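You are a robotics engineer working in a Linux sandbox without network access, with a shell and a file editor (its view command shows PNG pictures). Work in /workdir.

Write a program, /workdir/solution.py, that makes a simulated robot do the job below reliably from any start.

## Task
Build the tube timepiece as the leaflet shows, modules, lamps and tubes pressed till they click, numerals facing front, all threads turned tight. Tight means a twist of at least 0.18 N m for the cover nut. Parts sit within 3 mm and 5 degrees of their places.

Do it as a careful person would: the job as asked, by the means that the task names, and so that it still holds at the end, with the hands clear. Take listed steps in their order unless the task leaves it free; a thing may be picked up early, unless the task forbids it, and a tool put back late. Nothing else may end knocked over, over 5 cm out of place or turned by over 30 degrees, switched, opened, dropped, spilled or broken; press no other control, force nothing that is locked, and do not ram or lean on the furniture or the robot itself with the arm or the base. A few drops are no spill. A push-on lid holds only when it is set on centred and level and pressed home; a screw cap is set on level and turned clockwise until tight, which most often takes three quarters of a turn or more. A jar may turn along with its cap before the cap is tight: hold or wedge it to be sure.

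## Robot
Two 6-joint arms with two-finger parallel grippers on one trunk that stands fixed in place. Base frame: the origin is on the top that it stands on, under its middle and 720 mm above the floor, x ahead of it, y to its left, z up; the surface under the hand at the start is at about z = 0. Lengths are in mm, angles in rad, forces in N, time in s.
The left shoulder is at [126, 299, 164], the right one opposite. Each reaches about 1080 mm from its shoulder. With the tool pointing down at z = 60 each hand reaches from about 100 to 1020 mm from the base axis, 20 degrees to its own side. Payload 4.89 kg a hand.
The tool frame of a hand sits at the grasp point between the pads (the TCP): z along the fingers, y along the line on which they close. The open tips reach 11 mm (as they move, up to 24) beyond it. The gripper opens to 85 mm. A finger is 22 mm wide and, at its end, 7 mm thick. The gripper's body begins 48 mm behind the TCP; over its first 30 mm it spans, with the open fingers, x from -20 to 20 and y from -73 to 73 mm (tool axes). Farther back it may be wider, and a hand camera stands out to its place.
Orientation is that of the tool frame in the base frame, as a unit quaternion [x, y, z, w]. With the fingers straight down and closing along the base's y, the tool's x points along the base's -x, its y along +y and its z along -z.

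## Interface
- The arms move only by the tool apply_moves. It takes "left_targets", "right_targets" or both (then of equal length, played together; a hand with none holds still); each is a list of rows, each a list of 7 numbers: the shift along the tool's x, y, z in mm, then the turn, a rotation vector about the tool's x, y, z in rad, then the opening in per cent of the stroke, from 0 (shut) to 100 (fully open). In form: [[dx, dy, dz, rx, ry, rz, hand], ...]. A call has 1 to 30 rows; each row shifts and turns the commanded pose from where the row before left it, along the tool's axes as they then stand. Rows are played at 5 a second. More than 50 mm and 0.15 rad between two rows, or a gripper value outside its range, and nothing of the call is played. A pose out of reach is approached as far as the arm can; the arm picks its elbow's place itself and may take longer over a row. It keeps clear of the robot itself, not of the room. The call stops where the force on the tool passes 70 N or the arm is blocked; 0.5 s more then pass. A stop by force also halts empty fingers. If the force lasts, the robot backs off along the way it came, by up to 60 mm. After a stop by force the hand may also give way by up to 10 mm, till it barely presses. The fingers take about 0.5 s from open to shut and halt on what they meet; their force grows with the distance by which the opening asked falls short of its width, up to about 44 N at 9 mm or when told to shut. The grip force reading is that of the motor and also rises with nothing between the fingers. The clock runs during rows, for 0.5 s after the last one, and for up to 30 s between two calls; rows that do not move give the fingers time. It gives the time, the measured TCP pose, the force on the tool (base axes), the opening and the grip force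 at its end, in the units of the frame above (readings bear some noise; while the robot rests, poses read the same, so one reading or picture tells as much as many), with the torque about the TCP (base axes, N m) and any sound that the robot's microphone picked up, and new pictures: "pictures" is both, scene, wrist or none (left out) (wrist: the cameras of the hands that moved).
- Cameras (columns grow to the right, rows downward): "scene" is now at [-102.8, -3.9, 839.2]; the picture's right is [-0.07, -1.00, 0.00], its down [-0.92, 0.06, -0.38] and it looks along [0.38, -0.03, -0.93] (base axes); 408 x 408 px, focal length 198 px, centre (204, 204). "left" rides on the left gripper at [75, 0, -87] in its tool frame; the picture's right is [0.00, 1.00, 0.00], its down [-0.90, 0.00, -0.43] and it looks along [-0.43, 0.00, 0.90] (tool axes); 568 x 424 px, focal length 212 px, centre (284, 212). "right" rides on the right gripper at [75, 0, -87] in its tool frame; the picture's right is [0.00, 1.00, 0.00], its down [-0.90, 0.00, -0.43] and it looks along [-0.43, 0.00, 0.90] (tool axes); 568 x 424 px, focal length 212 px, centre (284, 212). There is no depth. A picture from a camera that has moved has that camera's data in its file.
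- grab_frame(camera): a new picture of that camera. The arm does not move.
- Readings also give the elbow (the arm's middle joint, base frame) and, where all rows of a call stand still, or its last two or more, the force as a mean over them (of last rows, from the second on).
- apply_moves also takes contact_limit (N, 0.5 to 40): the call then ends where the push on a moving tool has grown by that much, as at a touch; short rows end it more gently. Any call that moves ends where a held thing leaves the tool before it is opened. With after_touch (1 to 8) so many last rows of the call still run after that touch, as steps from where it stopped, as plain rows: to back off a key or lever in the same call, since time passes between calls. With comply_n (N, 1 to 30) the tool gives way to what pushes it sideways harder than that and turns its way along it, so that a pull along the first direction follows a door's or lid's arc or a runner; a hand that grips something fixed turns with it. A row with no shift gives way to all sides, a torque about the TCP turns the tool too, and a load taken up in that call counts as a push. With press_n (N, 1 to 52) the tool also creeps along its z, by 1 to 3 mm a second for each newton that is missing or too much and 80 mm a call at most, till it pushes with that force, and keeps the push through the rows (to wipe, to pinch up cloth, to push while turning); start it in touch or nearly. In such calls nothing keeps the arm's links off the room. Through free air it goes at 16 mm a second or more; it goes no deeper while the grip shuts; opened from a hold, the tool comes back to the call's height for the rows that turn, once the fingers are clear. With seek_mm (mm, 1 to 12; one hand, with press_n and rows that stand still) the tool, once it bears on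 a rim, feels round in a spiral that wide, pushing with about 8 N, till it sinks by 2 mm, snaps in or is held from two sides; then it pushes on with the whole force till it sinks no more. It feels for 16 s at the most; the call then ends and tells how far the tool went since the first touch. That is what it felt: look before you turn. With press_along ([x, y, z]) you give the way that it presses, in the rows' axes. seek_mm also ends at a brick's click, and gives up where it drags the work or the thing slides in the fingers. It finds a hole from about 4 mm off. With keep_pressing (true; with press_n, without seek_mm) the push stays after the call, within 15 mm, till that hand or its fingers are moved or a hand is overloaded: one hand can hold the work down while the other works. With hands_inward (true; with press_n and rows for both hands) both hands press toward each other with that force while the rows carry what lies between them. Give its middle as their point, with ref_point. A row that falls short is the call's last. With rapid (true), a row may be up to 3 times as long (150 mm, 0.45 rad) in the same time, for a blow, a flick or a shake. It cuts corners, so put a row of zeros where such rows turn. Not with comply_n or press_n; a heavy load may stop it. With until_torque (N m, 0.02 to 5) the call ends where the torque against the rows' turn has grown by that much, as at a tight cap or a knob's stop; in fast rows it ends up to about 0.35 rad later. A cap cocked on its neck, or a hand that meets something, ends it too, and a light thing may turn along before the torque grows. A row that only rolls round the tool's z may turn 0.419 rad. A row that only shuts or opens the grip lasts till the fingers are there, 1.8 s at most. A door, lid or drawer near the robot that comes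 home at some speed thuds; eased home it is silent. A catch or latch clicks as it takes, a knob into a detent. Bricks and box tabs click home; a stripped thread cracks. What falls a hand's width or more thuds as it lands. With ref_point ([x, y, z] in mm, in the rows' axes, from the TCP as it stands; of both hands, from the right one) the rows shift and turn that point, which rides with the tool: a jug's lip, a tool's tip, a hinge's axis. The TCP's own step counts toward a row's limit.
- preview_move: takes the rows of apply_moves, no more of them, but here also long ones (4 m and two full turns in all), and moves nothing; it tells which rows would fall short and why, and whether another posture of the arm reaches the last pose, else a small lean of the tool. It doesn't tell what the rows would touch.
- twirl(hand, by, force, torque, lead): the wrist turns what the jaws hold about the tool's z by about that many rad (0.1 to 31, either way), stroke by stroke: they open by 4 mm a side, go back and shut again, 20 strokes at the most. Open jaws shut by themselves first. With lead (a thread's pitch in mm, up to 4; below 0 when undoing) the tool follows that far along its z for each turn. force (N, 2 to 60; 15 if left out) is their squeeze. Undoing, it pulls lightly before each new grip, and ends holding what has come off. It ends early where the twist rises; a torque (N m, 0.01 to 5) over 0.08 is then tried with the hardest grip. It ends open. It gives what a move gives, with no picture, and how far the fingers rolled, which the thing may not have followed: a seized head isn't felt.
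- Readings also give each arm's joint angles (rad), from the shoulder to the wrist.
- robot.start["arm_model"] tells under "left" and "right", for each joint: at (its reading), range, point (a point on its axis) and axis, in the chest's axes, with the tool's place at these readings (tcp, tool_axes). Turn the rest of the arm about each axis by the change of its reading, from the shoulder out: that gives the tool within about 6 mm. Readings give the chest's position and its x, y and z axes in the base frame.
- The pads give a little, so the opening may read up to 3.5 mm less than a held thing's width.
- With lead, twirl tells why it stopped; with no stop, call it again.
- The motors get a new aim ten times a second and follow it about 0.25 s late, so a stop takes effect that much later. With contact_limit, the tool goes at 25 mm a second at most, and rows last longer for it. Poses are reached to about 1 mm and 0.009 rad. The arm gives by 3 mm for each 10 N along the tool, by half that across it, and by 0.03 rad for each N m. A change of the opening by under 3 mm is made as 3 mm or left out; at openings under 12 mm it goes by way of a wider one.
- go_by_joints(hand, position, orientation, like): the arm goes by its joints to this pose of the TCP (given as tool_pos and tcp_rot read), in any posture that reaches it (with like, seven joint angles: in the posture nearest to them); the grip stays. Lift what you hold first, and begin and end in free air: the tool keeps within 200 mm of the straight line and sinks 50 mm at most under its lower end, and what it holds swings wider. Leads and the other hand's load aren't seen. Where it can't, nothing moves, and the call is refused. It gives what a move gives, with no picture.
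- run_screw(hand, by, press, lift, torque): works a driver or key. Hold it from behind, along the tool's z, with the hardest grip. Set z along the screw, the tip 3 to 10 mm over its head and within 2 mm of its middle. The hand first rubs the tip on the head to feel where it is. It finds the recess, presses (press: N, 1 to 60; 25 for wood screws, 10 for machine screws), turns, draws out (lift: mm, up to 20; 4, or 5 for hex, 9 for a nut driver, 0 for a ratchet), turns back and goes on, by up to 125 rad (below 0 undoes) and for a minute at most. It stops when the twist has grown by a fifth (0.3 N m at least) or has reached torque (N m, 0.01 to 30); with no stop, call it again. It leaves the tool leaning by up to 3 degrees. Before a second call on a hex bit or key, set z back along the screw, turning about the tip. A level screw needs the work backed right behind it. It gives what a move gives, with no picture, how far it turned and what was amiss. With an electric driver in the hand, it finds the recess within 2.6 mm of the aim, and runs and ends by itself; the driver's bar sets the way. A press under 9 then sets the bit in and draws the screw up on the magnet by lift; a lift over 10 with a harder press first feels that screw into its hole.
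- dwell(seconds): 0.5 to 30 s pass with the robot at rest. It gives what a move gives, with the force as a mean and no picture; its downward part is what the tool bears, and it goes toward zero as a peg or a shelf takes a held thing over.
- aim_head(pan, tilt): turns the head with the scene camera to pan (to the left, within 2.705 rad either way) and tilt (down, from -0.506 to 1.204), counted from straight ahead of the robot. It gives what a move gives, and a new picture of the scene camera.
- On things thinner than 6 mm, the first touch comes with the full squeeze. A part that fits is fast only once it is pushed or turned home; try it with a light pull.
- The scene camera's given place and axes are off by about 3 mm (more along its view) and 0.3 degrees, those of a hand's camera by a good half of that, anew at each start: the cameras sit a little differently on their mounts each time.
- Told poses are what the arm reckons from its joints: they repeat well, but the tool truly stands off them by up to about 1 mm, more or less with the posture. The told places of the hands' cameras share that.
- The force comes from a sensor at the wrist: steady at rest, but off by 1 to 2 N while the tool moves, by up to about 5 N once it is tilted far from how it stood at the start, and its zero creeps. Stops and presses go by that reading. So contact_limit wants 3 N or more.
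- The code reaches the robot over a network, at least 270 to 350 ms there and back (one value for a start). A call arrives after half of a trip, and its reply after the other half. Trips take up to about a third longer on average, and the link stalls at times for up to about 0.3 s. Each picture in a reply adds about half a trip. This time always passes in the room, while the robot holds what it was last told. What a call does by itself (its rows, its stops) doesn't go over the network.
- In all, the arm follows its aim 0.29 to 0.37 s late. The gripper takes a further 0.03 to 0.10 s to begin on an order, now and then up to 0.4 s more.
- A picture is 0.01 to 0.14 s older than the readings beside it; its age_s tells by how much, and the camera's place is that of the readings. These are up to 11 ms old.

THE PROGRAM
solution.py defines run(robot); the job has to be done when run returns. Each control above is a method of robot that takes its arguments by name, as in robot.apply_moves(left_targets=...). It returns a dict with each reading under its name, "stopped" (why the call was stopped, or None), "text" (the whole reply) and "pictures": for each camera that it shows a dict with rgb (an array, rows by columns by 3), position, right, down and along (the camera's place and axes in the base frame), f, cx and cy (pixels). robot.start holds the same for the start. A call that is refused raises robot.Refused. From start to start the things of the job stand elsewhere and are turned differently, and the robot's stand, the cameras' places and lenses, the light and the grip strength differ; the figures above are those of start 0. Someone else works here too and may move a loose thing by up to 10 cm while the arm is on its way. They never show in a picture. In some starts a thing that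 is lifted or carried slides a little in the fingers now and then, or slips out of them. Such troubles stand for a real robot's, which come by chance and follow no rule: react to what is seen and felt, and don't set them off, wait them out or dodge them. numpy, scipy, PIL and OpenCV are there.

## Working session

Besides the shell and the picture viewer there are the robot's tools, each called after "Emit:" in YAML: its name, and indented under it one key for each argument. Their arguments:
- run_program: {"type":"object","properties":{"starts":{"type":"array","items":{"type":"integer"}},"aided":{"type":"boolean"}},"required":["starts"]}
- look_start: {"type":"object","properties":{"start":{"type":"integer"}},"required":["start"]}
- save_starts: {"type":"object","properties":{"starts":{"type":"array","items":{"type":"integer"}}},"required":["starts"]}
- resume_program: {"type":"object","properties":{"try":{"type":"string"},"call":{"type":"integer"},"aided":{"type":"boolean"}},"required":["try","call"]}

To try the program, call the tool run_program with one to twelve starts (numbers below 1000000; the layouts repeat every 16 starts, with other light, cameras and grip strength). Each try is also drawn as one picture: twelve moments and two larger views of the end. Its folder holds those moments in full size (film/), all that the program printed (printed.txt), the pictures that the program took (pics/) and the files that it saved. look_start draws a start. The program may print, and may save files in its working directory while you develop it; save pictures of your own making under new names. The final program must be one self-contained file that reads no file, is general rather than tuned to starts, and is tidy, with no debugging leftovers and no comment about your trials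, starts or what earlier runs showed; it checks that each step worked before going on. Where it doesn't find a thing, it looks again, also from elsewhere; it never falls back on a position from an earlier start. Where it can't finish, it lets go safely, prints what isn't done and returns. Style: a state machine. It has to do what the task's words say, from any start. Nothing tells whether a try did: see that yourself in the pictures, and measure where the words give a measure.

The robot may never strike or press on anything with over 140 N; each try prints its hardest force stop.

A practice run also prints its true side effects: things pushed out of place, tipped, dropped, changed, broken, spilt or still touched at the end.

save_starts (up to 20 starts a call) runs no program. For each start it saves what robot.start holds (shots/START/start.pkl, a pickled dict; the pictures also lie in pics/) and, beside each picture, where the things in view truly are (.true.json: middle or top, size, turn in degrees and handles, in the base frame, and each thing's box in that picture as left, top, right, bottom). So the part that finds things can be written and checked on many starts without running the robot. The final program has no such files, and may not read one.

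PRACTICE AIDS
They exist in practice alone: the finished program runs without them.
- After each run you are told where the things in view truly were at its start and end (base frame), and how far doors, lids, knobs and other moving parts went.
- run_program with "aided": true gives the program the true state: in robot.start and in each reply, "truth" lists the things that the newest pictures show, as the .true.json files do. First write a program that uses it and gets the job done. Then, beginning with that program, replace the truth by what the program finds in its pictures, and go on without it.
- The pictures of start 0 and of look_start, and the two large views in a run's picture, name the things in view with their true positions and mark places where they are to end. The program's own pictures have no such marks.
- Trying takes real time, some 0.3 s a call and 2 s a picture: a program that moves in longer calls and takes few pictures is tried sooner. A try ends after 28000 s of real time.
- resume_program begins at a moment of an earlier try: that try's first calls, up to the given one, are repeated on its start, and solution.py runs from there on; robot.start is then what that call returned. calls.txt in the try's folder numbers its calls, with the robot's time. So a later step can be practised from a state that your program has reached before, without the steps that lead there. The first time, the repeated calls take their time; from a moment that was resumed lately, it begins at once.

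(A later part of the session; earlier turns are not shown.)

```bash
cd /workdir && cat src/k_build.py
```

```text
# ---------------------------------------------------------------- the state machine

PECKS = [np.zeros(3)] * 2 + [reach * carry(turn(Z, angle), X) for reach, step in ((0.9, 60), (1.8, 45))
                             for angle in range(0, 360, step)]
TIGHT, PATIENCE, OVER_WALL, CRAMPED, DRAG = 0.28, 330, 335, 65, 36


def aim_for(held, place, level=False):
    """The pose on the arm's grid that brings a held part to a place. A slight lean makes up for the grid."""
    tool = place @ inverse(held)
    if level:
        turned = turn(Z, yaw_of(tool @ DOWN)) @ DOWN
        return on_grid(shifted(turned, place[:3, 3] - carry(turned, held[:3, 3])))
    point, lever = np.round(tool[:3, 3]), place[:3, 3] - tool[:3, 3]
    lean = np.cross(lever, (tool[:3, 3] - point) * (1, 1, 0)) / (lever @ lever)
    return pose(point, Rotation.from_rotvec(lean).as_matrix() @ tool[:3, :3])


class Builder:
    """Each state is a method that does one step and returns the next state.

    The part in work is the thing. It goes to a seat on the plinth or, where no hold brings it there, to a
    spare place in its holder or on the mat to be taken anew. It is engaged once it is in its socket.
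    Each step, and each setback all the more, wears the patience down; each part that is seated restores it.
    """

    def __init__(self, robot):
        self.cell = Cell(robot)
        self.open, self.failed, self.suspects = list(range(len(SEATS))), [], []
        self.thing = self.grasp = self.host = self.taken = self.hint = self.free_force = None
        self.patience, self.pecks, self.setbacks, self.engaged = PATIENCE, 0, 0, False

    @property
    def arm(self):
        return self.cell.arm

    @property
    def chart(self):
        return self.cell.chart

    @property
    def kind(self):
        return SEATS[self.open[0]][0]

    @property
    def seat(self):
        """The number of the seat to which the part is going, or None if it goes to a spare place."""
        if self.host is not self.chart.plinth:
            return None
        return min(self.open, key=lambda seat: distance(SEATS[seat][1], self.grasp.seat))

    @property
    def place(self):
        """Where the part in hand is to go."""
        return self.host.frame @ self.grasp.seat if self.host else self.grasp.seat

    @property
    def height(self):
        """How far the part in hand is above its place."""
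        return (self.arm.measured @ self.chart.held - self.place)[2, 3]

    @property
    def fastening(self):
        """The state with which to go on once the part is engaged."""
        return {NUT: self.screw, TUBE: self.face_front}.get(self.thing.kind, self.press_home)

    @property
    def weight(self):
        """How much more the hand bears than when it last hung free."""
        return self.free_force - self.arm.force[2]

    @property
    def popped(self):
        """Whether the clicks so far tell that one of the seated parts has popped loose again."""
        fast = sum(arm.sounds['snap'] - arm.sounds['pop'] for arm in self.cell.arms.values())
        return fast < sum(kind in SNAPPING for seat, (kind, _) in enumerate(SEATS) if seat not in self.open)

    def run(self):
        state = self.prepare
        while state and self.patience > 0:
            self.patience -= 1
            state = self.attempt(state, self.recover)
        for state in (self.carry_away, self.put_down, self.stand_up):
            self.attempt(state)
        if self.open:
            print('Not done:', ', '.join(SEATS[seat][0].name for seat in self.open))
        if self.popped:
            print('Not done: a part that has popped loose is not pressed home again')

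    def attempt(self, state, otherwise=None):
        try:
            return state()
        except (Trouble, ValueError, self.cell.robot.Refused) as trouble:
            print(f'{state.__name__}: {trouble}')
            self.patience -= 20
            return otherwise

    # Finding the kit

    def prepare(self):
        """Stands both arms up, and finds the bench and the plinth with the scene camera."""
        cell = self.cell
        bench = find_mat([cell.overview(0.0)]) or find_mat([cell.overview(pan) for pan in (-0.6, 0.6)])
        if bench is None:
            raise Trouble('the mat does not show')
        cell.chart = Chart(bench)
        for hand in HANDS:
            cell.withdraw(hand, OVER_WALL + 80 * min(self.setbacks, 3))
            cell.park(hand)
        view = cell.overview(0.0)
        cell.chart.bench = bench = find_mat([view]) or bench
        view.balance(bench, [])
        cell.chart.things.append(find_slab([Search(view, bench, [])], PLINTH, bench))
        return self.survey

    def survey(self):
        """Calibrates both hand cameras on the plinth and charts the bench."""
        bench, shots = self.chart.bench, []
        for hand in ('left', 'right'):
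            shots += self.cell.calibrate(hand)
            for y in bench.left - 110 - 260 * np.arange(4):
                if (y > 0) == (hand == 'left'):
                    shots.append(self.cell.look_at((bench.far - 170, y, 0), WIDE, 10, hands=[hand]))
        views = [self.cell.view(shot) for shot in shots if shot]
        self.chart.revise(views)
        self.chart.things += self.chart.find_module_holder(views)
        self.chart.floor = 0
        return self.plan_drag

    def plan_drag(self):
        """Chooses a better place close by, if the plinth stands too near to the robot for the hands to work on it."""
        plinth = self.thing = self.chart.plinth
        planners, robot = self.planners(), Clutter(robot_solids(dict.fromkeys(HANDS, PARKED)))
        present = reach_cost(planners, plinth.frame)
        print('      reach %.0f'%present)  #D
        if present < CRAMPED:
            return self.choose
        frames = [shifted(spun(plinth.frame, angle), carry(turn(Z, way), DRAG * X))
                  for angle in (0, 12, -12) for way in range(0, 360, 30)]
        places = [(reach_cost(planners, frame) + angle_between(frame, plinth.frame) / 3, frame)
                  for frame in frames if robot.distances(carry(frame, PLINTH.points)).min() > 15]
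        places = self.roomy([(cost, frame) for cost, frame in places if cost < present])
        return self.drag if self.choose_grasp(None, places) else self.choose

    def drag(self):
        """Takes the plinth by its middle socket and draws it over the bench."""
        plinth, final = self.thing, self.place @ inverse(self.grasp.held)
        self.lay_hold(final)
        self.arm.feel(on_grid(final), 15)
        print('      dragged',self.arm.force,(self.arm.measured-final)[:3,3],self.arm.gap)  #D
        plinth.frame = self.arm.measured @ self.grasp.held
        self.let_go()
        self.cell.measure_afresh(plinth)
        if distance(plinth.frame, self.place) > DRAG / 2:
            raise Trouble('the plinth did not come along')
        return self.choose

    def lay_hold(self, *beyond):
        """Closes the fingers on the plinth or on a part that is seated on it."""
        arm, tool = self.cell.arms[self.grasp.hand], self.thing.frame @ inverse(self.grasp.held)
        arm.opening = self.grasp.opening
        self.cell.go(arm.hand, backed(tool, HOVER), tool, *beyond)
        arm.line(on_grid(backed(tool, 24)))
        if arm.feel(on_grid(tool), 6, 4) or abs(arm.grip(0) - self.grasp.pinch.width) > 2.5:
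            raise Trouble(f'the fingers did not close on the {self.thing.kind.name}')

    def choose(self):
        """Picks the next part in the leaflet's order, once all those before it are fast."""
        if self.popped and self.suspects:
            return self.mend
        if not self.open:
            return None
        loose = self.chart.loose(self.kind)
        if not loose:
            return self.search
        self.thing = min(loose, key=lambda thing: (thing.bottom < 20, thing.middle[0]))
        return self.locate

    def search(self):
        """Looks for a missing part: round where it was last seen, then all over the bench."""
        chart, bench, known, eyes = self.chart, self.chart.bench, self.chart.loose(self.kind), []
        hint = chart.plinth.middle if self.hint is None else self.hint
        spots = lattice((130, bench.far - 110), bench.left - 50 - 180 * np.arange(6), [0])
        for spot in [hint * (1, 1, 0)] * 2 + sorted(spots, key=lambda spot: np.linalg.norm(spot - hint)):
            shot = self.cell.look_at(spot, 240, 20, eyes)
            if shot:
                eyes.append(shot.picture['position'])
                view = self.cell.view(shot)
                chart.revise([view])
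                if self.kind is TUBE and len(chart.all_of(TUBE)) < KIT[TUBE]:
                    chart.things += chart.find([view], TUBE, spot)[:1]
                if any(thing not in known for thing in chart.loose(self.kind)):
                    return self.choose
        self.patience -= 70
        raise Trouble(f'no {self.kind.name} is to be seen')

    def locate(self):
        """Measures from two sides how the chosen part lies."""
        chart, thing, views = self.chart, self.thing, []
        self.hint = thing.middle
        if thing.kind is TUBE and lean_of(thing.frame) < 5:
            return self.read_tube if thing.bottom < 20 else self.plan
        for _ in range(2):
            shot = self.cell.look_at(thing.middle, NEAR, 28, [view.eye for view in views])
            views += [self.cell.view(shot)] if shot else []
        if not views:
            raise Trouble(f'no view of the {thing.kind.name}')
        chart.things.remove(thing)
        found = chart.find(views, thing.kind, thing.middle, 40)
        again = chart.judge(views, thing, free=lean_of(thing.frame) > 5)
        print('      again %.2f'%again.merit)  #D
        if not found and again.merit > 0.65:
            found = [again]
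        if found:
            self.thing = min(found, key=lambda other: np.linalg.norm(other.middle - thing.middle))
            if thing.kind in MODULES:
                free = chart.judge(views, self.thing, free=True)
                print('      level %.2f free %.2f lean %.0f'%(self.thing.merit,free.merit,lean_of(free.frame)))  #D
                if free.merit > self.thing.merit + 0.05 or lean_of(self.thing.frame) > 5:
                    self.thing = free
            chart.note(self.thing)
        elif again.merit > FAINT:
            self.failed.append(thing.frame)
            if self.stubborn:
                chart.note(thing)
                return self.plan_rough
        chart.revise(views)
        return self.plan if self.thing in chart.things else self.choose

    def read_tube(self):
        """Measures where the chosen tube stands and which way its numeral faces."""
        chart, tube = self.chart, self.thing
        tube.frame = upright(*tube.frame[:2, 3], SUNK, yaw_of(tube.frame))
        for side in yaw_of(tube.frame) - 90 + np.array([0, 50, -50, 110, -110, 180]):
            shot = self.cell.look_at(carry(tube.frame, 11 * Z), NEAR, 42, side=side)
            if shot:
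                view = self.cell.view(shot)
                chart.revise([view])
                if tube not in chart.things:
                    return self.choose
                tube.frame = chart.judge([view], tube).frame
                frame = read_mark(view, tube.frame, solids_of(chart.apart_from(tube), glass=True))
                if frame is not None:
                    tube.frame = frame
                    return self.plan
        return self.plan_turn

    # Taking a part

    def open_seats(self):
        """The plinth, and the poses in which the chosen part may sit on it, each with a cost."""
        kind, plinth = self.thing.kind, self.chart.plinth
        step = 360 if kind is TUBE else kind.period or 15
        return plinth, [(0, frame) for seat in self.open if SEATS[seat][0] is kind
                        for frame in turned(plinth.frame @ SEATS[seat][1], step)]

    def spare_places(self):
        """Where else the chosen part can stand, and on what: in its holder if it has pins, else on the mat.

        It may be let go from a little higher. One that lies on its back may be turned only so far that it topples.
        The cover may also go back on its rest.
        """
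        thing, kind, holders = self.thing, self.thing.kind, self.chart.all_of(TUBE_HOLDER)
        if holders and kind in (LAMP, TUBE):
            return holders[0], [(12 * drop, frame) for drop in (0, 2.5) for slot in self.chart.free_slots(kind, thing)
                                for frame in turned(shifted(slot, drop * Z), 15)]
        spots, lean = turned(pose(self.free_spot()), 30), lean_of(thing.frame)
        tips = [tip for tip, least in ((35, 90), (65, 120), (113, 168)) if lean > least and kind is not COVER]
        places = [(30 + 2 * abs(tip) + 6 * drop, shifted(spot @ kind.lying(tip), drop * Z))
                  for tip in (0, *tips, *np.negative(tips)) for drop in (0, 4, 7.5) for spot in spots]
        rests = [shifted(rest.frame, REST_TOP * Z) for rest in self.chart.all_of(COVER_REST) if kind is COVER]
        return None, [(0, frame) for rest in rests for frame in turned(rest, 180)] + self.roomy(places)

    def roomy(self, places):
        """Those places at which the chosen part keeps clear of other things, the dearer the less it does."""
        clutter = Clutter(solids_of(self.chart.apart_from(self.thing), glass=True))
        bodies = [carry(frame, self.thing.kind.points) for _, frame in places]
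        rooms = [min(clutter.distances(body).min(), self.chart.bench.clearance(body)) for body in bodies]
        return [(cost + 3 * max(25 - room, 0), frame) for (cost, frame), room in zip(places, rooms) if room > 3]

    def better_lies(self):
        """Poses on a free spot in which the chosen part lies as it does now, best such that it can be stood up."""
        thing, (_, places) = self.thing, self.spare_places()
        lie = shifted(thing.frame, 2 * Z - np.append(thing.middle[:2], thing.bottom))
        frames = [spot @ lie for spot in turned(pose(self.free_spot()), 45)]
        planners = self.planners()
        grasps = [best_grasp(planners, Thing(thing.kind, frame), places, None, self.arm.hand) for frame in frames]
        return None, self.roomy([(grasp.cost if grasp else 300, frame) for grasp, frame in zip(grasps, frames)])

    def slides(self):
        """Poses to which the cover can be slid without reaching into anything, the roomier the cheaper."""
        thing, clutter = self.thing, Clutter(solids_of(self.chart.apart_from(self.thing), glass=True))
        body, options = carry(thing.frame, COVER.points), []
        for step in lattice(range(-40, 41, 10), range(-40, 41, 10), [0]):
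            rooms = np.array([clutter.distances(body + share * step) for share in (0, 1 / 3, 2 / 3, 1)])
            if step @ step > 400 and self.chart.bench.clearance(body + step) > 5:
                cramp = np.maximum(30 - rooms[-1], 0).mean() + 3 * (min(rooms[0].min(), 1) - min(rooms.min(), 1))
< truncated lines 300-464 >
...rouble(f'the {thing.kind.name} does not show in the fingers')
        chart.held = inverse(tool) @ thing.frame
        self.taken = chart.held if from_afar else self.taken
        if from_afar or self.seat is not None:
            chart.measure(self.host, view)

    def over(self, height, offset=0.0):
        """The hand's pose that holds the part so high over its place."""
        level = self.thing.kind is NUT and self.seat is not None
        return aim_for(self.chart.held, shifted(self.place, height * Z + offset), level)

    def bring(self):
        """Carries the part over its place."""
        try:
            self.cell.go(self.arm.hand, self.over(HOVER), self.over(0))
        except Blocked:
            self.patience -= 4
            return self.plan_anew
        if not self.host:
            return self.set_down
        self.look_past_load(from_afar=True)
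        if self.host.touched:
            return self.review
        return self.align if distance(self.over(HOVER), self.arm.aim) < 6 else self.bring

    def set_down(self):
        """Lowers the part till it stands on the spare spot."""
        if not self.arm.feel(self.over(8), 5, 4):
            self.arm.feel(shifted(self.arm.aim, -16 * Z))
        return self.release

    def align(self):
        """Holds the part just over its socket, and corrects the hand until one picture shows the two in line.

        After a miss it aims a little to the side. A nut is first aimed beside its stud, to learn the stud's height.
        """
        arm, kind = self.arm, self.thing.kind
        offsets = [4 * arm.aim[:3, 1]] * (kind is NUT) + PECKS
        if self.pecks >= len(offsets):
            raise Trouble(f'the {kind.name} does not go in')
        offset, ends = offsets[self.pecks], np.outer((1, -1), X) * (kind.radius - 10) * (kind.period > 0)
        for attempt in range(4):
            tool = self.over(kind.entry + 5, offset)
            if attempt and np.allclose(tool, arm.aim, atol=0.004):
                break
            if arm.feel(tool, 6, 8):
                raise Trouble(f'the {kind.name} met something above its seat')
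            arm.settle(tool)
            self.look_past_load()
            miss = np.abs(carry(arm.measured @ self.chart.held, ends) - carry(self.place, ends) - offset)[:, :2].max()
            print('      miss %.2f'%miss,self.chart.plinth.frame[:3,3],'%.2f'%yaw_of(self.chart.plinth.frame))  #D
            if miss > 6 or self.host.touched:
                return self.bring
            if miss < 0.4 + 0.1 * attempt + 0.6 * (kind is COVER or kind is NUT and not self.pecks):
                break
        return self.set_in

    def set_in(self):
        """Lowers the part till it touches and tries whether it is in. The socket's rim tells its true height."""
        arm, chart, kind = self.arm, self.chart, self.thing.kind
        arm.heard, above, self.free_force, self.host.touched = [], arm.aim, arm.force[2], True
        arm.feel(shifted(arm.aim, -(self.height + 1.5) * Z))
        touch, inside, in_earnest = self.height, kind.entry - 1.3 if kind is NUT else 3.5, self.pecks or kind is not NUT
        if in_earnest and touch > 3.5:
            arm.press(17 if kind in MODULES else 6)
            if kind in MODULES and 0.4 < touch - self.height < 1.2:
                arm.press(25)
        if kind is TUBE and self.seat is not None and self.height > inside:
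            self.find_keyway()
        height = self.height
        print('      peck',self.pecks,'touch %.1f height %.1f'%(touch,self.height),arm.force,arm.heard,(arm.measured@self.chart.held-self.place)[:2,3])  #D
        sunk = kind is not NUT and height < touch - (0.9 if kind in MODULES else 3)
        self.engaged = bool(in_earnest and (sunk or height < inside))
        if not self.engaged:
            arm.ease()
            self.engaged = arm.feel(above, 3.5) and kind in MODULES
        if self.engaged:
            return self.release if self.seat is None else self.fastening
        if self.seat is not None:
            rise = np.clip(kind.entry - (touch if kind in MODULES else height), -2.5, 2.5) * above[2, :3]
            self.taken, chart.held = shifted(self.taken, rise), shifted(chart.held, rise)
        self.pecks += 1
        return self.align if self.pecks % 4 else self.bring

    def turn_under_push(self, degrees, step, **options):
        """Turns the hand counterclockwise while it pushes lightly. Returns whether the twist stopped it."""
        arm, count = self.arm, max(1, round(abs(degrees) / step))
        return arm.push([spun(arm.aim, degrees * row / count) for row in range(1, count + 1)], 4, **options)

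    def find_keyway(self):
        """Turns the tube to and fro till its key drops in."""
        for degrees in (SWEEP, -2 * SWEEP):
            self.turn_under_push(degrees, 3, until_torque=0.08)
            if self.height < 3.5:
                return

    def push_till_click(self):
        """Presses ever harder till the part clicks, and eases off. Returns whether it did click."""
        for force in (18, 25, 32, 39, 46):
            self.arm.press(force)
            print('      press',force,self.arm.force,self.arm.heard)  #D
            if clicked := self.arm.clicked:
                break
        self.arm.ease()
        return clicked

    def push_till_down(self):
        """Presses lightly till the part is down on its seat, and eases off. Returns whether it got there."""
        for force in (6, 6, 9, 12):
            if self.height > 2:
                self.arm.feel(shifted(self.arm.aim, -(self.height + 1.5) * Z))
            self.arm.press(force)
            print('      press',force,'height %.1f'%self.height,self.arm.force)  #D
            if down := self.height < 2:
                break
        self.arm.ease()
        return down

    def press_home(self):
        kind = self.thing.kind
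        if self.push_till_click() if kind in SNAPPING else self.push_till_down():
            return self.release
        if kind in MODULES:
            return self.press_board
        raise Trouble(f'the {kind.name} does not go home')

    def press_board(self):
        """Loosens the hold on a module that sticks half way, and presses on its board with the fingertips."""
        arm = self.arm
        arm.grip(self.grasp.pinch.width + 3)
        for force in (10, 20, 30, 40, 50):
            arm.press(force)
            print('      board',force,'height %.1f'%self.height,arm.force,arm.heard)  #D
            if arm.clicked:
                break
        arm.ease()
        if not arm.clicked:
            raise Trouble(f'the {self.thing.kind.name} does not click')
        return self.release

    def face_front(self):
        """Feels for both ends of the tube's play in its keyway and leaves it midway.

        If the fingers' gap changes on the way there, the tube has rolled between them and is centred once more.
        """
        arm = self.arm
        arm.ease()
        for _ in range(3):
            start, ends = arm.aim, []
            for sign in (1, -1):
                arm.play(straight(arm.aim, spun(start, sign * 30), 5, 1.2), until_torque=0.06)
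                ends.append(wrap(yaw_of(arm.measured @ inverse(start))))
            gap, middle = arm.gap, np.mean(ends) if 19 < ends[0] - ends[1] < 32 else 0
            arm.follow(straight(arm.aim, spun(start, middle), 5, 3))
            arm.settle(arm.aim)
            print('      ends',np.round(ends,1),arm.heard,self.grasp.pinch.azimuth,gap,arm.gap)  #D
            if abs(arm.gap - gap) < 0.25:
                break
        return self.press_home

    def screw(self):
        """Turns the nut down, stroke by stroke, till it is tight."""
        arm, chart = self.arm, self.chart
        chart.plinth.touched = True
        start, depth, opening = on_grid(arm.aim), self.grasp.held[2, 3], self.grasp.pinch.release
        span = max(stroke(self.cell.planner(arm.hand), start, opening), 5 * STROKE)
        for _ in range(3300 // span + 2):
            if self.turn_under_push(-span, 15, until_torque=0.1):
                for _ in range(12):
                    print('      twist %.2f'%arm.twist,'height %.1f'%self.height)  #D
                    if arm.twist > TIGHT:
                        return self.release
                    self.turn_under_push(-4, 2)
            print('      stroke',span,'height %.1f'%self.height,arm.force,arm.twist)  #D
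            level = (arm.measured @ chart.held)[2, 3]
            arm.grip(opening)
            back = wrap(yaw_of(start @ inverse(arm.aim)) - 170) + 170
            arm.play([spun(arm.aim, back * share) for share in np.linspace(0, 1, int(back / 22) + 2)[1:]])
            arm.settle(pose((*start[:2, 3], round(level + depth)), start[:3, :3]))
            chart.held = shifted(chart.held, ((arm.measured @ chart.held)[2, 3] - level) * Z)
            if abs(arm.grip(0) - self.grasp.pinch.width) > 2.5:
                raise Trouble('the nut came off its stud')
        raise Trouble('the nut does not get tight')

    def release(self):
        """Opens the fingers and draws them off the part."""
        thing = self.thing
        thing.frame, thing.seated = self.place, self.seat is not None
        self.let_go()
        if thing.seated:
            return self.check
        self.patience, self.failed = self.patience - 20, []
        return self.locate

    def let_go(self):
        arm = self.arm
        self.chart.load, self.engaged = None, False
        arm.grip(self.grasp.pinch.release)
        arm.line(on_grid(backed(arm.aim, HOVER)))
        arm.settle(arm.aim)

    def check(self):
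        """Makes sure that the part has stayed on its seat: by its click if it has one, else by pictures."""
        thing = self.thing
        if not (self.arm.clicked if thing.kind in SNAPPING else self.shows_seated()):
            thing.seated = False
            raise Trouble(f'the {thing.kind.name} is not on its seat')
        self.open.remove(self.seat)
        self.patience, self.failed, self.cell.shunned = PATIENCE, [], []
        others = [other for other in self.chart.apart_from(thing) if other.seated and other.kind in SNAPPING]
        others.sort(key=lambda other: np.linalg.norm(other.middle - thing.middle))
        self.suspects = others[:3] + [thing] * (thing.kind in SNAPPING)
        return self.choose

    def mend(self):
        """Presses on one of the parts round the last seat that was worked on; the one that popped loose will click."""
        thing = self.thing = self.suspects.pop(0)
        self.cell.measure_afresh(self.chart.plinth)
        if self.choose_grasp(self.chart.plinth, [(0, thing.frame)]):
            self.lay_hold()
            self.arm.heard = []
            if thing.kind is TUBE:
                self.face_front()
            self.push_till_click()
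            self.let_go()
            if self.arm.heard and not self.arm.clicked:
                self.suspects.insert(0, thing)
        return self.choose

    def shows_seated(self):
        """Whether a look from the plinth's front or back shows the part just where it belongs."""
        chart, thing, plinth = self.chart, self.thing, self.chart.plinth
        for side in (-90, 90):
            shot = self.cell.look_at((2 * thing.middle + plinth.middle) / 3, NEAR, 32, side=yaw_of(plinth.frame) + side)
            if shot:
                view = self.cell.view(shot)
                chart.measure(plinth, view, afresh=True)
                solids = solids_of(chart.apart_from(thing))
                _, share = fit([view], thing.kind, thing.frame, (0.7, 0.7, 0.3, 0, 0, 0.3), solids)
                print('      check %.2f'%share,'z %.1f'%(home_in([view], thing.kind, thing.frame, (.2, .2, 3, 0, 0, 0.2), solids)[0]-thing.frame)[2,3])  #D
                if share > (0.55 if thing.kind is COVER else SURE):
                    return True
        return False

    # Ending, well or not

    def recover(self):
        """Gets the hand clear and takes the work up again where it can."""
        arm, chart = self.arm, self.chart
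        self.cell.shunned, self.setbacks = [], self.setbacks + 1
        if chart is None or chart.floor:
            return self.prepare
        if chart.load and arm.gap < self.grasp.pinch.width - 4:
            self.forget_load()
        if chart.load and self.engaged:
            return self.back_out
        if not chart.load and arm.opening == 0:
            arm.grip(self.grasp.opening)
        if arm.aim[2, 3] < 130:
            arm.feel(on_grid(shifted(arm.aim, 45 * Z)), 10, 4)
        arm.settle(on_grid(arm.aim))
        return self.lay_aside if chart.load and self.setbacks > 3 else self.review

    def forget_load(self):
        """Takes the part off the chart, to be looked for round where the hand has lost it."""
        self.hint = (self.arm.measured @ self.chart.held)[:3, 3]
        self.chart.things.remove(self.thing)
        self.chart.load, self.engaged = None, False

    def review(self):
        """Looks at the plinth, or the holder that is being worked on, to learn whether it has been pushed."""
        chart = self.chart
        self.cell.measure_afresh(self.host if chart.load and self.host else chart.plinth)
        if chart.load:
            return self.plan_anew if self.setbacks > 1 and self.seat is not None else self.bring
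        return self.choose if self.thing in chart.things else self.search

    def lay_aside(self):
        """Puts a part that sits badly in the fingers down on the mat, to find and take it anew."""
        self.carry_away()
        self.hint = (self.arm.measured @ self.chart.held)[:3, 3]
        self.put_down()
        self.chart.things.remove(self.thing)
        return self.search

    def back_out(self):
        """Draws a part that would not go home out of its socket. If it sticks, it is left there and taken anew."""
        arm, thing = self.arm, self.thing
        arm.ease()
        start, height = arm.aim, np.clip(self.height, 0, thing.kind.entry - 1)
        clear = shifted(start, (thing.kind.entry + 5 - self.height) * Z)
        if arm.opening == 0 and not arm.feel(clear, 3.5) and self.weight < 1.9:
            self.engaged, self.pecks = False, self.pecks + 1
            return self.align
        arm.feel(start)
        self.let_go()
        self.cell.measure_afresh(self.host)
        thing.frame = shifted(self.place, height * Z)
        return self.plan

    def carry_away(self):
        """Takes a part that is still in hand over a free spot."""
        arm, chart = self.arm, self.chart
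        if chart and chart.load and not self.engaged:
            self.cell.go(arm.hand, shifted(arm.aim, self.free_spot() + HOVER * Z - (arm.aim @ chart.held)[:3, 3]))

    def put_down(self):
        if self.chart and self.chart.load:
            self.arm.feel(shifted(self.arm.aim, -self.arm.aim[2, 3] * Z), 4, 4)
            self.let_go()

    def stand_up(self):
        if self.chart:
            self.cell.park(self.arm.hand)


def run(robot):
    Builder(robot).run()
```

```bash
cd /workdir && sed -n 298,468p src/k_build.py
```

```text
            if step @ step > 400 and self.chart.bench.clearance(body + step) > 5:
                cramp = np.maximum(30 - rooms[-1], 0).mean() + 3 * (min(rooms[0].min(), 1) - min(rooms.min(), 1))
                options.append((20 * cramp + np.linalg.norm(step) / 2, shifted(thing.frame, step)))
        return None, options

    @property
    def stubborn(self):
        """Whether two tries at the chosen part have failed where it lies, outside of its holder."""
        thing = self.thing
        in_holder = thing.kind in SLOTS and lean_of(thing.frame) < 5 and abs(thing.frame[2, 3] - SUNK) < 1.5
        return not in_holder and sum(np.linalg.norm(miss[:2, 3] - thing.middle[:2]) < 40 for miss in self.failed) > 1

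    def planners(self):
        return {hand: self.cell.planner(hand, self.thing) for hand in HANDS}

    def choose_grasp(self, host, seats, ways=holds):
        """Takes on the best way to bring the chosen part to one of the seats. Returns whether there is one."""
        grasp = best_grasp(self.planners(), self.thing, seats, self.plinth_if(host), self.arm.hand, self.failed, ways)
        if grasp:
            self.grasp = grasp
            self.head_for(host, grasp.seat)
        return bool(grasp)

    def plinth_if(self, host):
        return host.frame if host is self.chart.plinth else None

    def head_for(self, host, seat):
        self.host, self.grasp.seat = host, inverse(host.frame) @ seat if host else seat

    def plan(self):
        """Chooses the hand, the hold and the seat."""
        thing, (plinth, seats) = self.thing, self.open_seats()
        nearest = min(seats, key=lambda seat: distance(seat[1], thing.frame) + angle_between(seat[1], thing.frame) / 99)
        self.engaged = bool(lean_of(thing.frame) < 10
                            and np.all(np.abs(nearest[1] - thing.frame)[:3, 3] < (2.2, 2.2, thing.kind.entry)))
        if self.stubborn and not self.engaged:
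            return self.plan_rough
        unread = thing.kind is TUBE and lean_of(thing.frame) > 5
        if not unread and self.choose_grasp(plinth, [nearest] if self.engaged else seats):
            return self.fetch
        self.engaged = False
        return self.plan_detour

    def plan_detour(self):
        """Chooses how to set a part down elsewhere, when no hold brings it to its seat."""
        (plinth, seats), (host, places) = self.open_seats(), self.spare_places()
        onward = list(leading_on(self.planners(), self.thing.kind, places, seats, plinth.frame))
        if self.choose_grasp(host, onward) or self.choose_grasp(host, places) or self.choose_grasp(*self.better_lies()):
            return self.fetch
        return self.plan_rough

    def plan_rough(self):
        """Chooses how to catch a part that lies awkwardly and move it to a free spot, or how to slide the cover."""
        places, ways = (self.slides, touches) if self.thing.kind is COVER else (self.better_lies, rough_holds)
        if not self.choose_grasp(*places(), ways):
            raise Trouble(f'no way to take the {self.thing.kind.name}')
        return self.fetch

    def plan_turn(self):
        """Chooses how to turn a tube round in its holder, so that its hidden mark comes to light."""
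        holder, places = self.spare_places()
        places = [(cost, frame) for cost, frame in places if angle_between(frame, self.thing.frame) > 115]
        if not self.choose_grasp(holder, places):
            raise Trouble('no way to turn the tube round')
        return self.fetch

    def plan_anew(self):
        """Chooses another place for the part in hand. After two setbacks with this hold, it is a spare place."""
        planner, pinch = self.cell.planner(self.arm.hand), self.grasp.pinch
        for host, seats in [self.open_seats(), self.spare_places()][self.seat is None or self.setbacks > 1:]:
            _, seat = best_seat(planner, self.thing.kind, pinch, self.chart.held, seats, self.plinth_if(host))
            if seat is not None:
                self.head_for(host, seat)
                self.pecks = 0
                return self.bring
        raise Trouble(f'no place for the {self.thing.kind.name}')

    def free_spot(self):
        """A free spot on the bench near the chosen part that both hands can reach."""
        thing, bench = self.thing, self.chart.bench
        spots = lattice(np.arange(160, bench.far - 70, 15), np.arange(bench.left - MAT_LENGTH, bench.left, 15), [0])
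        room = Clutter(solids_of(self.chart.apart_from(thing))).distances(spots + 10 * Z)
        from_arms = np.hypot(spots[:, 0] - SHOULDER[0], np.abs(spots[:, 1]) + SHOULDER[1])
        ease = np.minimum(room, thing.kind.radius + 50) + np.minimum(from_arms, 300)
        ease -= np.maximum(np.abs(spots[:, 1]) - 280, 0)
        return spots[np.argmin(np.linalg.norm(spots - thing.middle, axis=1) - 20 * ease)]

    def fetch(self):
        """Goes over the part, makes sure that the robot accepts the whole way, and looks once more."""
        cell, thing, grasp = self.cell, self.thing, self.grasp
        tool, final = thing.frame @ inverse(grasp.held), self.place @ inverse(grasp.held)
        turns = [] if self.seat is None else working_turns(cell.planner(grasp.hand, thing), thing.kind, final,
                                                           grasp.pinch.release)
        cell.arms[grasp.hand].opening = grasp.opening
        try:
            cell.go(grasp.hand, *[backed(tool, length, grasp.slanted) for length in (HOVER, HOVER / 2, 0)])
            cell.way(self.arm, [shifted(final, HOVER * Z), final, *[spun(final, angle) for angle in turns]],
                     carry(grasp.held, thing.kind.points), thing)
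        except Blocked:
            self.patience -= 4
            return self.plan_rough if grasp.pinch.rough else self.plan_detour if self.seat is None else self.plan
        self.failed.append(tool)
        if not grasp.pinch.rough:
            seen = self.chart.judge([cell.view(cell.shoot())], thing)
            print('      hover',seen.merit,(seen.frame-thing.frame)[:3,3],angle_between(seen.frame,thing.frame))  #D
            if seen.merit < 0.4:
                self.chart.things.remove(thing)
                raise Trouble(f'the {thing.kind.name} is not as it was')
            thing.frame = seen.frame
        return self.take if grasp.pinch.width else self.slide

    def slide(self):
        """Presses lightly on the cover and draws it into the open."""
        arm, grasp = self.arm, self.grasp
        tool = self.thing.frame @ inverse(grasp.held)
        arm.line(on_grid(shifted(tool, 15 * Z)))
        arm.feel(shifted(tool, -12 * Z))
        arm.push(straight(arm.aim, shifted(arm.aim, (self.place - self.thing.frame)[:3, 3]), 2.5), 5)
        print('      slid',(self.place - self.thing.frame)[:3, 3],arm.force,arm.measured[:3,3])  #D
        arm.ease()
        return self.release

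    def take(self):
        """Closes the fingers on the part and lifts it, unless it sits in its socket already."""
        arm, thing, grasp = self.arm, self.thing, self.grasp
        tool = thing.frame @ inverse(grasp.held)
        arm.line(on_grid(backed(tool, 24, grasp.slanted)))
        arm.settle(arm.aim)
        self.free_force = arm.force[2]
        if arm.feel(on_grid(tool), 6, 4):
            if not grasp.pinch.rough:
                raise Trouble(f'the fingers met something on their way to the {thing.kind.name}')
            arm.play([shifted(arm.measured, 3 * Z)])
        arm.grip(0)
        if grasp.pinch.rough:
            grasp.pinch.width = max(arm.gap, 5)
        if abs(arm.gap - grasp.pinch.width) > 2.5:
            raise Trouble(f'the fingers did not close on the {thing.kind.name}')
        self.chart.load, self.pecks, self.setbacks, arm.heard = thing, 0, 0, []
        self.chart.held = self.taken = pose(carry(inverse(arm.measured), tool[:3, 3]) * (1, 0, 1)) @ grasp.held
        if self.engaged:
            return self.fastening
        start = arm.aim
        loose, clear = (backed(start, rise, True) if grasp.slanted else shifted(start, rise * Z) for rise in (9, HOVER))
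        stuck = arm.feel(loose, 12, 3)
        print('      weight %.1f'%self.weight)  #D
        if stuck or self.weight > 3.5:
            arm.feel(start, 12)
            self.let_go()
            raise Trouble(f'the {thing.kind.name} does not come free')
        arm.line(clear)
        self.failed.pop()
        return self.bring

    # Setting it in

    def look_past_load(self, from_afar=False):
        """Measures the part in hand, and the plinth or holder that is to take it, in one picture."""
        chart, thing, view = self.chart, self.thing, self.cell.view(self.cell.shoot())
        tool = self.arm.measured
        pivot = pose(carry(tool @ self.taken, self.grasp.pinch.point), tool[:3, :3])
        over_cover = thing.kind is TUBE and self.seat is not None
        thing.frame, share = find_held(view, thing.kind, tool @ self.taken, pivot, from_afar, over_cover)
        overlap = Search(view, chart.bench, []).overlap(thing.kind, thing.frame)
        print('      load %.2f %.2f'%(share,overlap),(inverse(tool)@thing.frame-self.taken)[:3,3],np.degrees(Rotation.from_matrix((inverse(tool)@thing.frame@inverse(self.taken))[:3,:3]).as_rotvec()).round(1),'gap',self.arm.gap)  #D
        if max(share, overlap) < 0.25:
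            raise Trouble(f'the {thing.kind.name} does not show in the fingers')
        chart.held = inverse(tool) @ thing.frame
        self.taken = chart.held if from_afar else self.taken
        if from_afar or self.seat is not None:
            chart.measure(self.host, view)
```

```bash
cd /workdir && sed -n 436,470p runs/071_start13/log.txt | cut -c1-200; grep -n "^\[" runs/071_start13/log.txt | awk '{print $1,$2,$3,$4,$5}' | sed -n 150,420p | awk '{printf "%s ", $1; } END {print ""}' | fold -w 200 | head -40
```

```text
[check] t 1429.7 call 667 cpu 0.0 
[locate] t 1429.7 call 667 cpu 0.0 tube [391.05 319.05   7.  ] y93 t0 m0.00
      lag [ 2.9 -2.3  0.1] 0.3754179460280068 46
      off [ 2.8 -2.4  0.1] 0.3754179460280068
   shot 87 left t 1458.3 [380. 359. 105.] yaw -75 lean 15
      mark 0.00 at 93
   shot 88 left t 1463.3 [389. 361. 105.] yaw -90 lean 15
      mark 0.67 at 156
[read_tube] t 1463.3 call 681 cpu 2.2 tube [389.44 320.24   7.  ] y156 t0 m0.00
[plan] t 1463.3 call 681 cpu 0.2 left seat 11 cost 2 lean 0/0 open 31
   shot 89 left t 1469.8 [389. 320. 123.] yaw -39 lean 0
      hover 0.855921961269763 [0.12 0.1  0.  ] 0.0
      weight 0.3
[take] t 1479.3 call 692 cpu 0.0 
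   shot 90 left t 1488.9 [216.  43. 146.] yaw -120 lean 1
      TRUE digit tube off(tool) [-0.   0.   0.5] dyaw 127 tilt 0/0
      load 0.59 0.51 [-0.17 -0.01  0.01] [-0.  -0.1 -0. ] gap 17.6
      host 0.74 [0.58 0.36 0.98] 0.4 
   shot 91 left t 1494.5 [217.  44. 104.] yaw -119 lean 0
      TRUE digit tube off(tool) [-0.1  0.2 -0. ] dyaw 127 tilt 0/1
      load 0.59 0.49 [ 0.13 -0.02 -0.05] [-0.   0.1  0. ] gap 17.6
      host 0.74 [ 0.16 -0.23  0.07] 0.1 
      miss 0.43 [213.88 108.83   0.75] 75.80
   shot 92 left t 1498.6 [217.  44. 104.] yaw -119 lean 1
      TRUE digit tube off(tool) [-0.1  0.2 -0. ] dyaw 127 tilt 0/1
      load 0.58 0.49 [ 0.14 -0.03 -0.05] [-0.   0.2  0. ] gap 17.6
      host 0.76 [-0.   -0.01  0.01] 0.0 
      miss 0.43 [213.88 108.82   0.76] 75.80
      peck 0 touch 4.6 height 4.6 [-0.7 -0.5  3.3] [] [-0.26 -0.61]
   shot 93 left t 1516.5 [217.  44. 102.] yaw -119 lean 1
      TRUE digit tube off(tool) [ 0.2 -0.   2.6] dyaw 127 tilt 1/1
      load 0.66 0.48 [ 1.37 -0.11  0.14] [ 0.  -0.2 -0. ] gap 17.6
      host 0.78 [-0.21  0.09 -0.05] -0.0 
      miss 0.59 [213.68 108.91   0.71] 75.79
   shot 94 left t 1520.5 [216.  42. 102.] yaw -119 lean 0
```

```bash
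cd /workdir && cat src/g_find.py
```

```text
# ---------------------------------------------------------------- finding things in pictures

def find_mat(views):
    """The bench, from where the blue mat lies in pictures of the scene camera, or None."""
    step = 4
    xs, ys = np.arange(60, 620, step), np.arange(-SHOULDER[1] - 20 - MAT_LENGTH, 1300, step)
    points, evidence = lattice(xs, ys, [0]), 0
    for view in views:
        seen = view.look_up(view.clear, points) > 0.99
        blueness = view.look_up(view.tones[..., 1] - view.tones[..., 0], points)
        bare = np.median(blueness[seen & (points[:, 0] < 200) & (np.abs(points[:, 1]) < 500)])
        evidence = evidence + seen * (2 * within(blueness - bare, (0.12, 0.42), 0.06) - 1)
    evidence = np.clip(evidence, -1, 1).reshape(len(xs), len(ys)).astype(np.float32)
    mat = np.ones((MAT_DEPTH // step, MAT_LENGTH // step), np.float32)
    _, best, _, (column, row) = cv2.minMaxLoc(cv2.matchTemplate(evidence, mat, cv2.TM_CCORR))
    return Bench(float(xs[row] + MAT_DEPTH), float(ys[column] + MAT_LENGTH)) if best > 0.1 * mat.size else None


def visible_edges(view, kind, frame, others=()):
    edges = kind.edges(carry(inverse(frame), view.eye))
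    return edges[view.shows(carry(frame, edges[:, :3]), [*kind.at(frame), *others])]


def fit(views, kind, frame, spreads, others=(), reaches=(3.0, 2.0, 1.25), pivot=None):
    """Refines a thing's pose from its edges, and tells what share of them was found in place.

    Spreads are along and about the pivot's axes; the pivot is upright in the thing's middle unless given.
    """
    pivot = pose(carry(frame, kind.middle)) if pivot is None else pivot
    local = inverse(pivot) @ frame
    sights = [(view, visible_edges(view, kind, frame, others),
               lambda params, base=inverse(view.frame) @ pivot: base @ nudge(params) @ local) for view in views]
    if sum(len(edges) for _, edges, _ in sights) < 12:
        return frame, 0.0
    params, share = register([sight for sight in sights if len(sight[1])], spreads, reaches)
    return pivot @ nudge(params) @ local, share


class Search:
    """Looks for things by their colours in one view, leaving aside what the known things explain."""

    def __init__(self, view, bench, known):
        self.view, self.bench, self.known = view, bench, known
        solids, self.explained = solids_of(known), np.zeros(view.clear.shape, np.float32)
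        for colour in {solid.colour for solid in solids} - {'any', 'metal'}:
            near = view.covered([solid for solid in solids if solid.colour == colour], 3)
            self.explained = np.maximum(self.explained, near * (view.paint(colour) > 0.1))
        self.layers = {}

    def layer(self, colour, corner, size):
        """A window of the evidence for a colour: 1 for it, 0 against it, a half where the picture does not tell."""
        if colour not in self.layers:
            layer = np.where(self.view.clear, self.view.paint(colour) * (1 - self.explained / 2), 0.5)
            self.layers[colour] = layer.astype(np.float32)
        move = np.float32([[1, 0, -corner[0]], [0, 1, -corner[1]]])
        return cv2.warpAffine(self.layers[colour], move, tuple(size), flags=cv2.INTER_NEAREST, borderValue=0.5)

    def sketch(self, kind, frame, margin):
        """The thing drawn into a window of the picture: the window's corner and a mask for each colour."""
        relative, side = inverse(self.view.frame) @ frame, np.sign(carry(inverse(frame), self.view.eye)[2])
        pixels = np.clip(self.view.pixels(carry(relative, kind.corners)), -60, np.add(self.view.clear.shape[::-1], 60))
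        corner = pixels.min(0).astype(int) - margin
        labels = np.zeros((pixels.max(0).astype(int) + margin + 1 - corner)[::-1], np.uint8)
        colours = list(dict.fromkeys(solid.colour for solid in kind.solids))
        for solid in sorted(kind.solids, key=lambda solid: side * solid.frame[2, 3]):
            fill(labels, self.view.pixels(carry(relative, solid.corners())) - corner, 1 + colours.index(solid.colour))
            for x, radius in solid.bores:
                fill(labels, self.view.pixels(carry(relative, DRUM[:16] * (radius, radius, 2) + (x, 0, 2))) - corner, 0)
        return corner, {colour: labels == 1 + index for index, colour in enumerate(colours)}

    def compare(self, kind, frame, reach):
        """Shifts a pose by up to reach mm to where its colours agree best. Returns the agreement and the pose."""
        middle = carry(frame, kind.middle)
        scale = self.view.scale(middle)
        reach, total = int(reach * scale) + 1, 0
        corner, masks = self.sketch(kind, frame, 0)
        for colour in masks.keys() - {'any'}:
            layer = self.layer(colour, corner - reach, np.add(masks[colour].shape[::-1], 2 * reach))
            gain = 2 * layer - 1 if colour == kind.key else layer - max(layer.mean(), 0.3)
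            total = total + cv2.matchTemplate(gain, masks[colour].astype(np.float32), cv2.TM_CCORR)
        _, best, _, shift = cv2.minMaxLoc(total)
        moved = self.view.ground(self.view.project(middle) + shift - reach, middle[2])
        return best / scale ** 2, shifted(frame, moved - middle)

    def overlap(self, kind, frame):
        """How fully the key colour fills its place and keeps to it, from 0 to 1."""
        rim = int(5 * self.view.scale(carry(frame, kind.middle))) + 2
        corner, masks = self.sketch(kind, frame, rim)
        key = masks[kind.key]
        layer = self.layer(kind.key, corner, key.shape[::-1])
        outside = ndimage.distance_transform_edt(~np.any(list(masks.values()), axis=0))
        told = layer != 0.5
        spill = layer[told & (outside > 1.5) & (outside <= rim)].sum()
        return layer[told & key].sum() / (max((told & key).sum(), 0.6 * key.sum()) + spill + 1e-6)

    def spots(self, kind):
        """Pixels in the middle of patches of the key colour that are about as large as they should be."""
        evidence = self.view.paint(kind.key) * (1 - self.explained)
        labels, count = ndimage.label(cv2.dilate(evidence, np.ones((5, 5), np.uint8)) > 0.5)
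        indices = np.arange(1, count + 1)
        for area, (row, column) in zip(ndimage.sum(evidence, labels, indices),
                                       ndimage.center_of_mass(evidence, labels, indices)):
            point = self.view.ground((column, row), 12)
            if self.bench.holds(point) and 10 < area / self.view.scale(point) ** 2 < 6 * kind.radius ** 2:
                yield np.array([column, row])

    def guesses(self, kind, pixel):
        """For each way in which a thing could rest with its key colour at this pixel, the pose that suits best."""
        grounds = [(None, 0.0, kind.tips)] + [(None, SUNK, (0,))] * (kind in (*MODULES, LAMP))
        grounds += [(thing, thing.frame[2, 3] + top, kind.tips) for thing in self.known
                    for top in TOPS.get(thing.kind, ())]
        for thing, height, tips in grounds:
            for tip in tips:
                lying = shifted(kind.lying(tip), height * Z)
                place = self.view.ground(pixel, carry(lying, kind.keynote)[2])
                if thing and np.any(np.abs(carry(inverse(thing.frame), place)[:2]) > thing.kind.corners.max(0)[:2]):
                    continue
                yaws = [0] if kind.period == 0 and tip % 180 == 0 else range(0, 360, 15)
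                frames = [turn(Z, yaw) @ lying for yaw in yaws]
                yield max((self.compare(kind, shifted(frame, place - carry(frame, kind.keynote)), kind.radius / 3)
                           for frame in frames), key=lambda result: result[0])


def find_slab(searches, kind, bench, level=0.0):
    """The likeliest place of a large, flat thing in several views, with its overlap for a merit."""
    step, top = 3, next(solid for solid in kind.solids if solid.colour == kind.key)
    height = top.frame[2, 3] + top.half[2] + level
    xs, ys = np.arange(-60, bench.far + 30, step), np.arange(bench.left - MAT_LENGTH - 150, bench.left + 140, step)
    points, sums, counts = lattice(xs, ys, [height]), 0, 0.1
    for search in searches:
        weight = search.view.look_up(search.view.clear, points) * bench.holds(points, 10)
        sums = sums + weight * (search.view.look_up(search.view.paint(kind.key) * (1 - search.explained), points) - 0.3)
        counts = counts + weight
    evidence, best = (sums / counts).reshape(len(xs), len(ys)).astype(np.float32), []
    span = np.arange(-50, 51) * step
    for yaw in range(0, 180, 3):
        beyond = (np.abs(carry(turn(Z, -yaw), lattice(span, span, [0]))) - top.half)[:, :2].max(1)
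        kernel = np.select([beyond < 0, beyond < 12], [1, -1]).reshape(len(span), -1).astype(np.float32)
        _, value, _, (column, row) = cv2.minMaxLoc(cv2.filter2D(evidence, -1, kernel, borderType=cv2.BORDER_CONSTANT))
        best.append((value, xs[row], ys[column], yaw))
    _, x, y, yaw = max(best)
    frames = [upright(x, y, level, yaw + flip) for flip in range(0, kind.period, 180)]
    frame = max(frames, key=lambda frame: sum(search.compare(kind, frame, 4)[0] for search in searches))
    return Thing(kind, frame, max(search.overlap(kind, frame) for search in searches))


def fit_dark(searches, frames):
    """Rough poses of the cover, each shifted and tilted till it lies on what is dark in the views, the best first."""
    points = lattice(np.arange(-138, 139, 4), (-26, -22, -15, -7, 0, 7, 15, 22, 26), [2])
    dark, results = Clutter(COVER.solids, hollow=True).distances(points) < 0, []
    layers = {blur: [cv2.GaussianBlur(search.layer('dark', (0, 0), search.view.clear.shape[::-1]), (0, 0), blur) - 0.5
                     for search in searches] for blur in (6, 2)}

    def errors(frame, blur):
        return np.hstack([search.view.look_up(layer, carry(frame, points)) + 0.5 - dark
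                          for search, layer in zip(searches, layers[blur])])

    for frame in frames:
        for blur in (6,) * 8 + (2,) * 6:
            error = errors(frame, blur)
            slopes = np.array([errors(frame @ nudge(step), blur) - error for step in np.eye(6) / 2]) * 2
            frame = frame @ nudge(-np.linalg.solve(slopes @ slopes.T + 0.01 * np.eye(6), slopes @ error))
        results.append((np.sum(errors(frame, 2) ** 2), frame))
    return [frame for _, frame in sorted(results, key=lambda result: result[0])]


LEVEL, SURE, FAINT, TALLEST = (3, 3, 0.7, 0, 0, 1), 0.45, 0.28, 75.0


def home_in(views, kind, frame, spreads, others=(), pivot=None):
    """Fits a pose near to where it is, and from further off if that finds clearly more of the edges."""
    near = fit(views, kind, frame, spreads, others, pivot=pivot)
    rough, _ = fit(views, kind, frame, spreads, others, (8, 6, 4), pivot)
    far = fit(views, kind, rough, spreads, others, pivot=pivot)
    return far if far[1] > near[1] + 0.04 else near


def find_again(view, bench, kind, frame, others=()):
    """A large thing's pose in a wide view, near the given pose or wherever its colours show, and its share of edges."""
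    rough = find_slab([Search(view, bench, [])], kind, bench).frame
    near, far = (home_in([view], kind, start, LEVEL, others) for start in (frame, rough))
    return far if far[1] > max(near[1] + 0.1, 0.45) else near


def find_held(view, kind, frame, pivot, turning, dim):
    """A part's pose in the fingers, and its share of edges. It counts as slid only if it fits clearly better so.

    A turn about its own axis is looked for only on request, as it shows well only against a distant ground.
    Where the part shows but dimly against its ground, it is only tried further down, the way its weight draws it.
    """
    def attempt(slide, doubt):
        spreads = (0.8, 0.5, 0.2, 0.1, 0.3, (2 if turning else 0.4) * (kind.period > 0))
        found, share = fit([view], kind, pivot @ slide @ inverse(pivot) @ frame, spreads, pivot=pivot)
        return share - doubt if share > 0.4 or not doubt else 0, found, share

    up, along = frame[:3, 2] @ pivot[:3, :3], (2.5, -2.5, 5, -5) + (9, -9, 26, -26) * (kind is COVER)
    deeper = {COVER: (2.5, 4.5, 6.5), TUBE: (2.5, -2.5, 4.5, -4.5)}.get(kind, ())
    slides = np.outer((-2.5, -4.5), up) if dim else [*np.outer(along, X), *np.outer(deeper, Z)]
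    attempts = [attempt(pose(), 0), *[attempt(pose(slide), 0.12) for slide in slides]]
    if turning and kind in MODULES:
        attempts += [attempt(turn(up, yaw), 0.06) for yaw in (5, -5, 10, -10, 16, -16)]
    return max(attempts, key=lambda result: result[0])[1:]


def sight_of(view, thing, solids):
    """How much a view has to say about a thing: little if it is far off, nothing if it is hidden."""
    kind, nearness = thing.kind, min(view.scale(thing.middle), 1.3) ** 2
    if kind is COVER:
        return nearness * view.shows(carry(thing.frame, kind.points), solids).mean() ** 2
    points = carry(thing.frame, (kind.middle + kind.corners) / 2)
    return nearness * max(2 * view.shows(points[points[:, 2] >= np.median(points[:, 2])], solids).mean() - 1, 0)


def judge(searches, kind, frame, solids, free=False):
    """Refines a rough pose in the views that show it best, and gives it a merit by its colours and edges."""
    weights = np.array([sight_of(search.view, Thing(kind, frame), solids) for search in searches])
    chosen = [index for index in np.argsort(-weights)[:3] if weights[index] > 0.2 * weights.max()]
    if not chosen:
        return Thing(kind, frame)
    standing = kind.period == 0 and abs(frame[2, 2]) > 0.99
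    spreads = (3, 3, 4 * free, 8 * free, 8 * free, 0 if standing else 8)
    frame, share = home_in([searches[index].view for index in chosen], kind, frame, spreads, solids)
    overlap = np.average([searches[index].overlap(kind, frame) for index in chosen], weights=weights[chosen])
    return Thing(kind, frame, np.average([overlap, share], weights=(1, 4 if kind.glass else 1)))


def find_parts(views, bench, known, kind, near=None, within_mm=np.inf):
    """The parts of a kind that the views show besides the known things, the surest first."""
    searches, solids, found, tried = [Search(view, bench, known) for view in views], solids_of(known), [], []
    spots = [(search, pixel, search.view.ground(pixel, kind.keynote[2])) for search in searches
             for pixel in search.spots(kind)]
    for search, pixel, place in sorted(spots, key=lambda spot: -spot[0].view.scale(spot[2])):
        if near is not None and np.linalg.norm((place - near)[:2]) > within_mm:
            continue
        if any(np.linalg.norm(search.view.project(thing.middle) - pixel) < kind.radius * search.view.scale(place)
               for thing in found) or sum(np.linalg.norm(place - other) < 12 for other in tried) > 1:
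            continue
        tried.append(place)
        guesses = sorted(search.guesses(kind, pixel), key=lambda guess: -guess[0])
        things = [judge(searches, kind, frame, solids) for value, frame in guesses[:6] if value > 0.4 * guesses[0][0]]
        best = max(things, key=lambda thing: thing.merit + 0.06 * (lean_of(thing.frame) < 1), default=None)
        if DEBUG and things: print('     ',kind.name,place.round(),' '.join('%.2f(z%.0f t%.0f y%.0f)'%(t.merit,t.frame[2,3],lean_of(t.frame),yaw_of(t.frame)) for t in things))  #D
        if best and best.merit > SURE and all(np.linalg.norm(best.middle - thing.middle) > 10 for thing in found):
            found.append(best)
    return sorted(found, key=lambda thing: -thing.merit)


def read_mark(view, frame, solids):
    """A tube's pose turned so that its white mark is at its front, or None if the view does not show the mark."""
    angles = np.arange(0, 360, 3)
    out = np.column_stack([np.sin(np.radians(angles)), -np.cos(np.radians(angles)), 0 * angles])
    ring = carry(frame, 9.6 * out + 11 * Z)
    rays = view.eye - ring
    facing = (out @ frame[:3, :3].T * rays).sum(1) / np.linalg.norm(rays, axis=1)
    seen = (facing > 0.15) & (facing > 0.4 * facing.max()) & view.shows(ring, solids)
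    light = np.mean([view.look_up(view.tones[..., 2], ring + rise * frame[:3, 2]) for rise in (-0.7, 0.7)], axis=0)
    light = ndimage.uniform_filter1d(light, 5, mode='wrap')
    peak = np.where(seen, light - np.maximum(np.roll(light, 8), np.roll(light, -8)), 0)
    if DEBUG: print('      mark %.2f at %d'%(peak.max(),yaw_of(frame)+angles[peak.argmax()]))  #D
    return frame @ turn(Z, angles[peak.argmax()]) if peak.max() > 0.22 else None
DEBUG=True  #D
```

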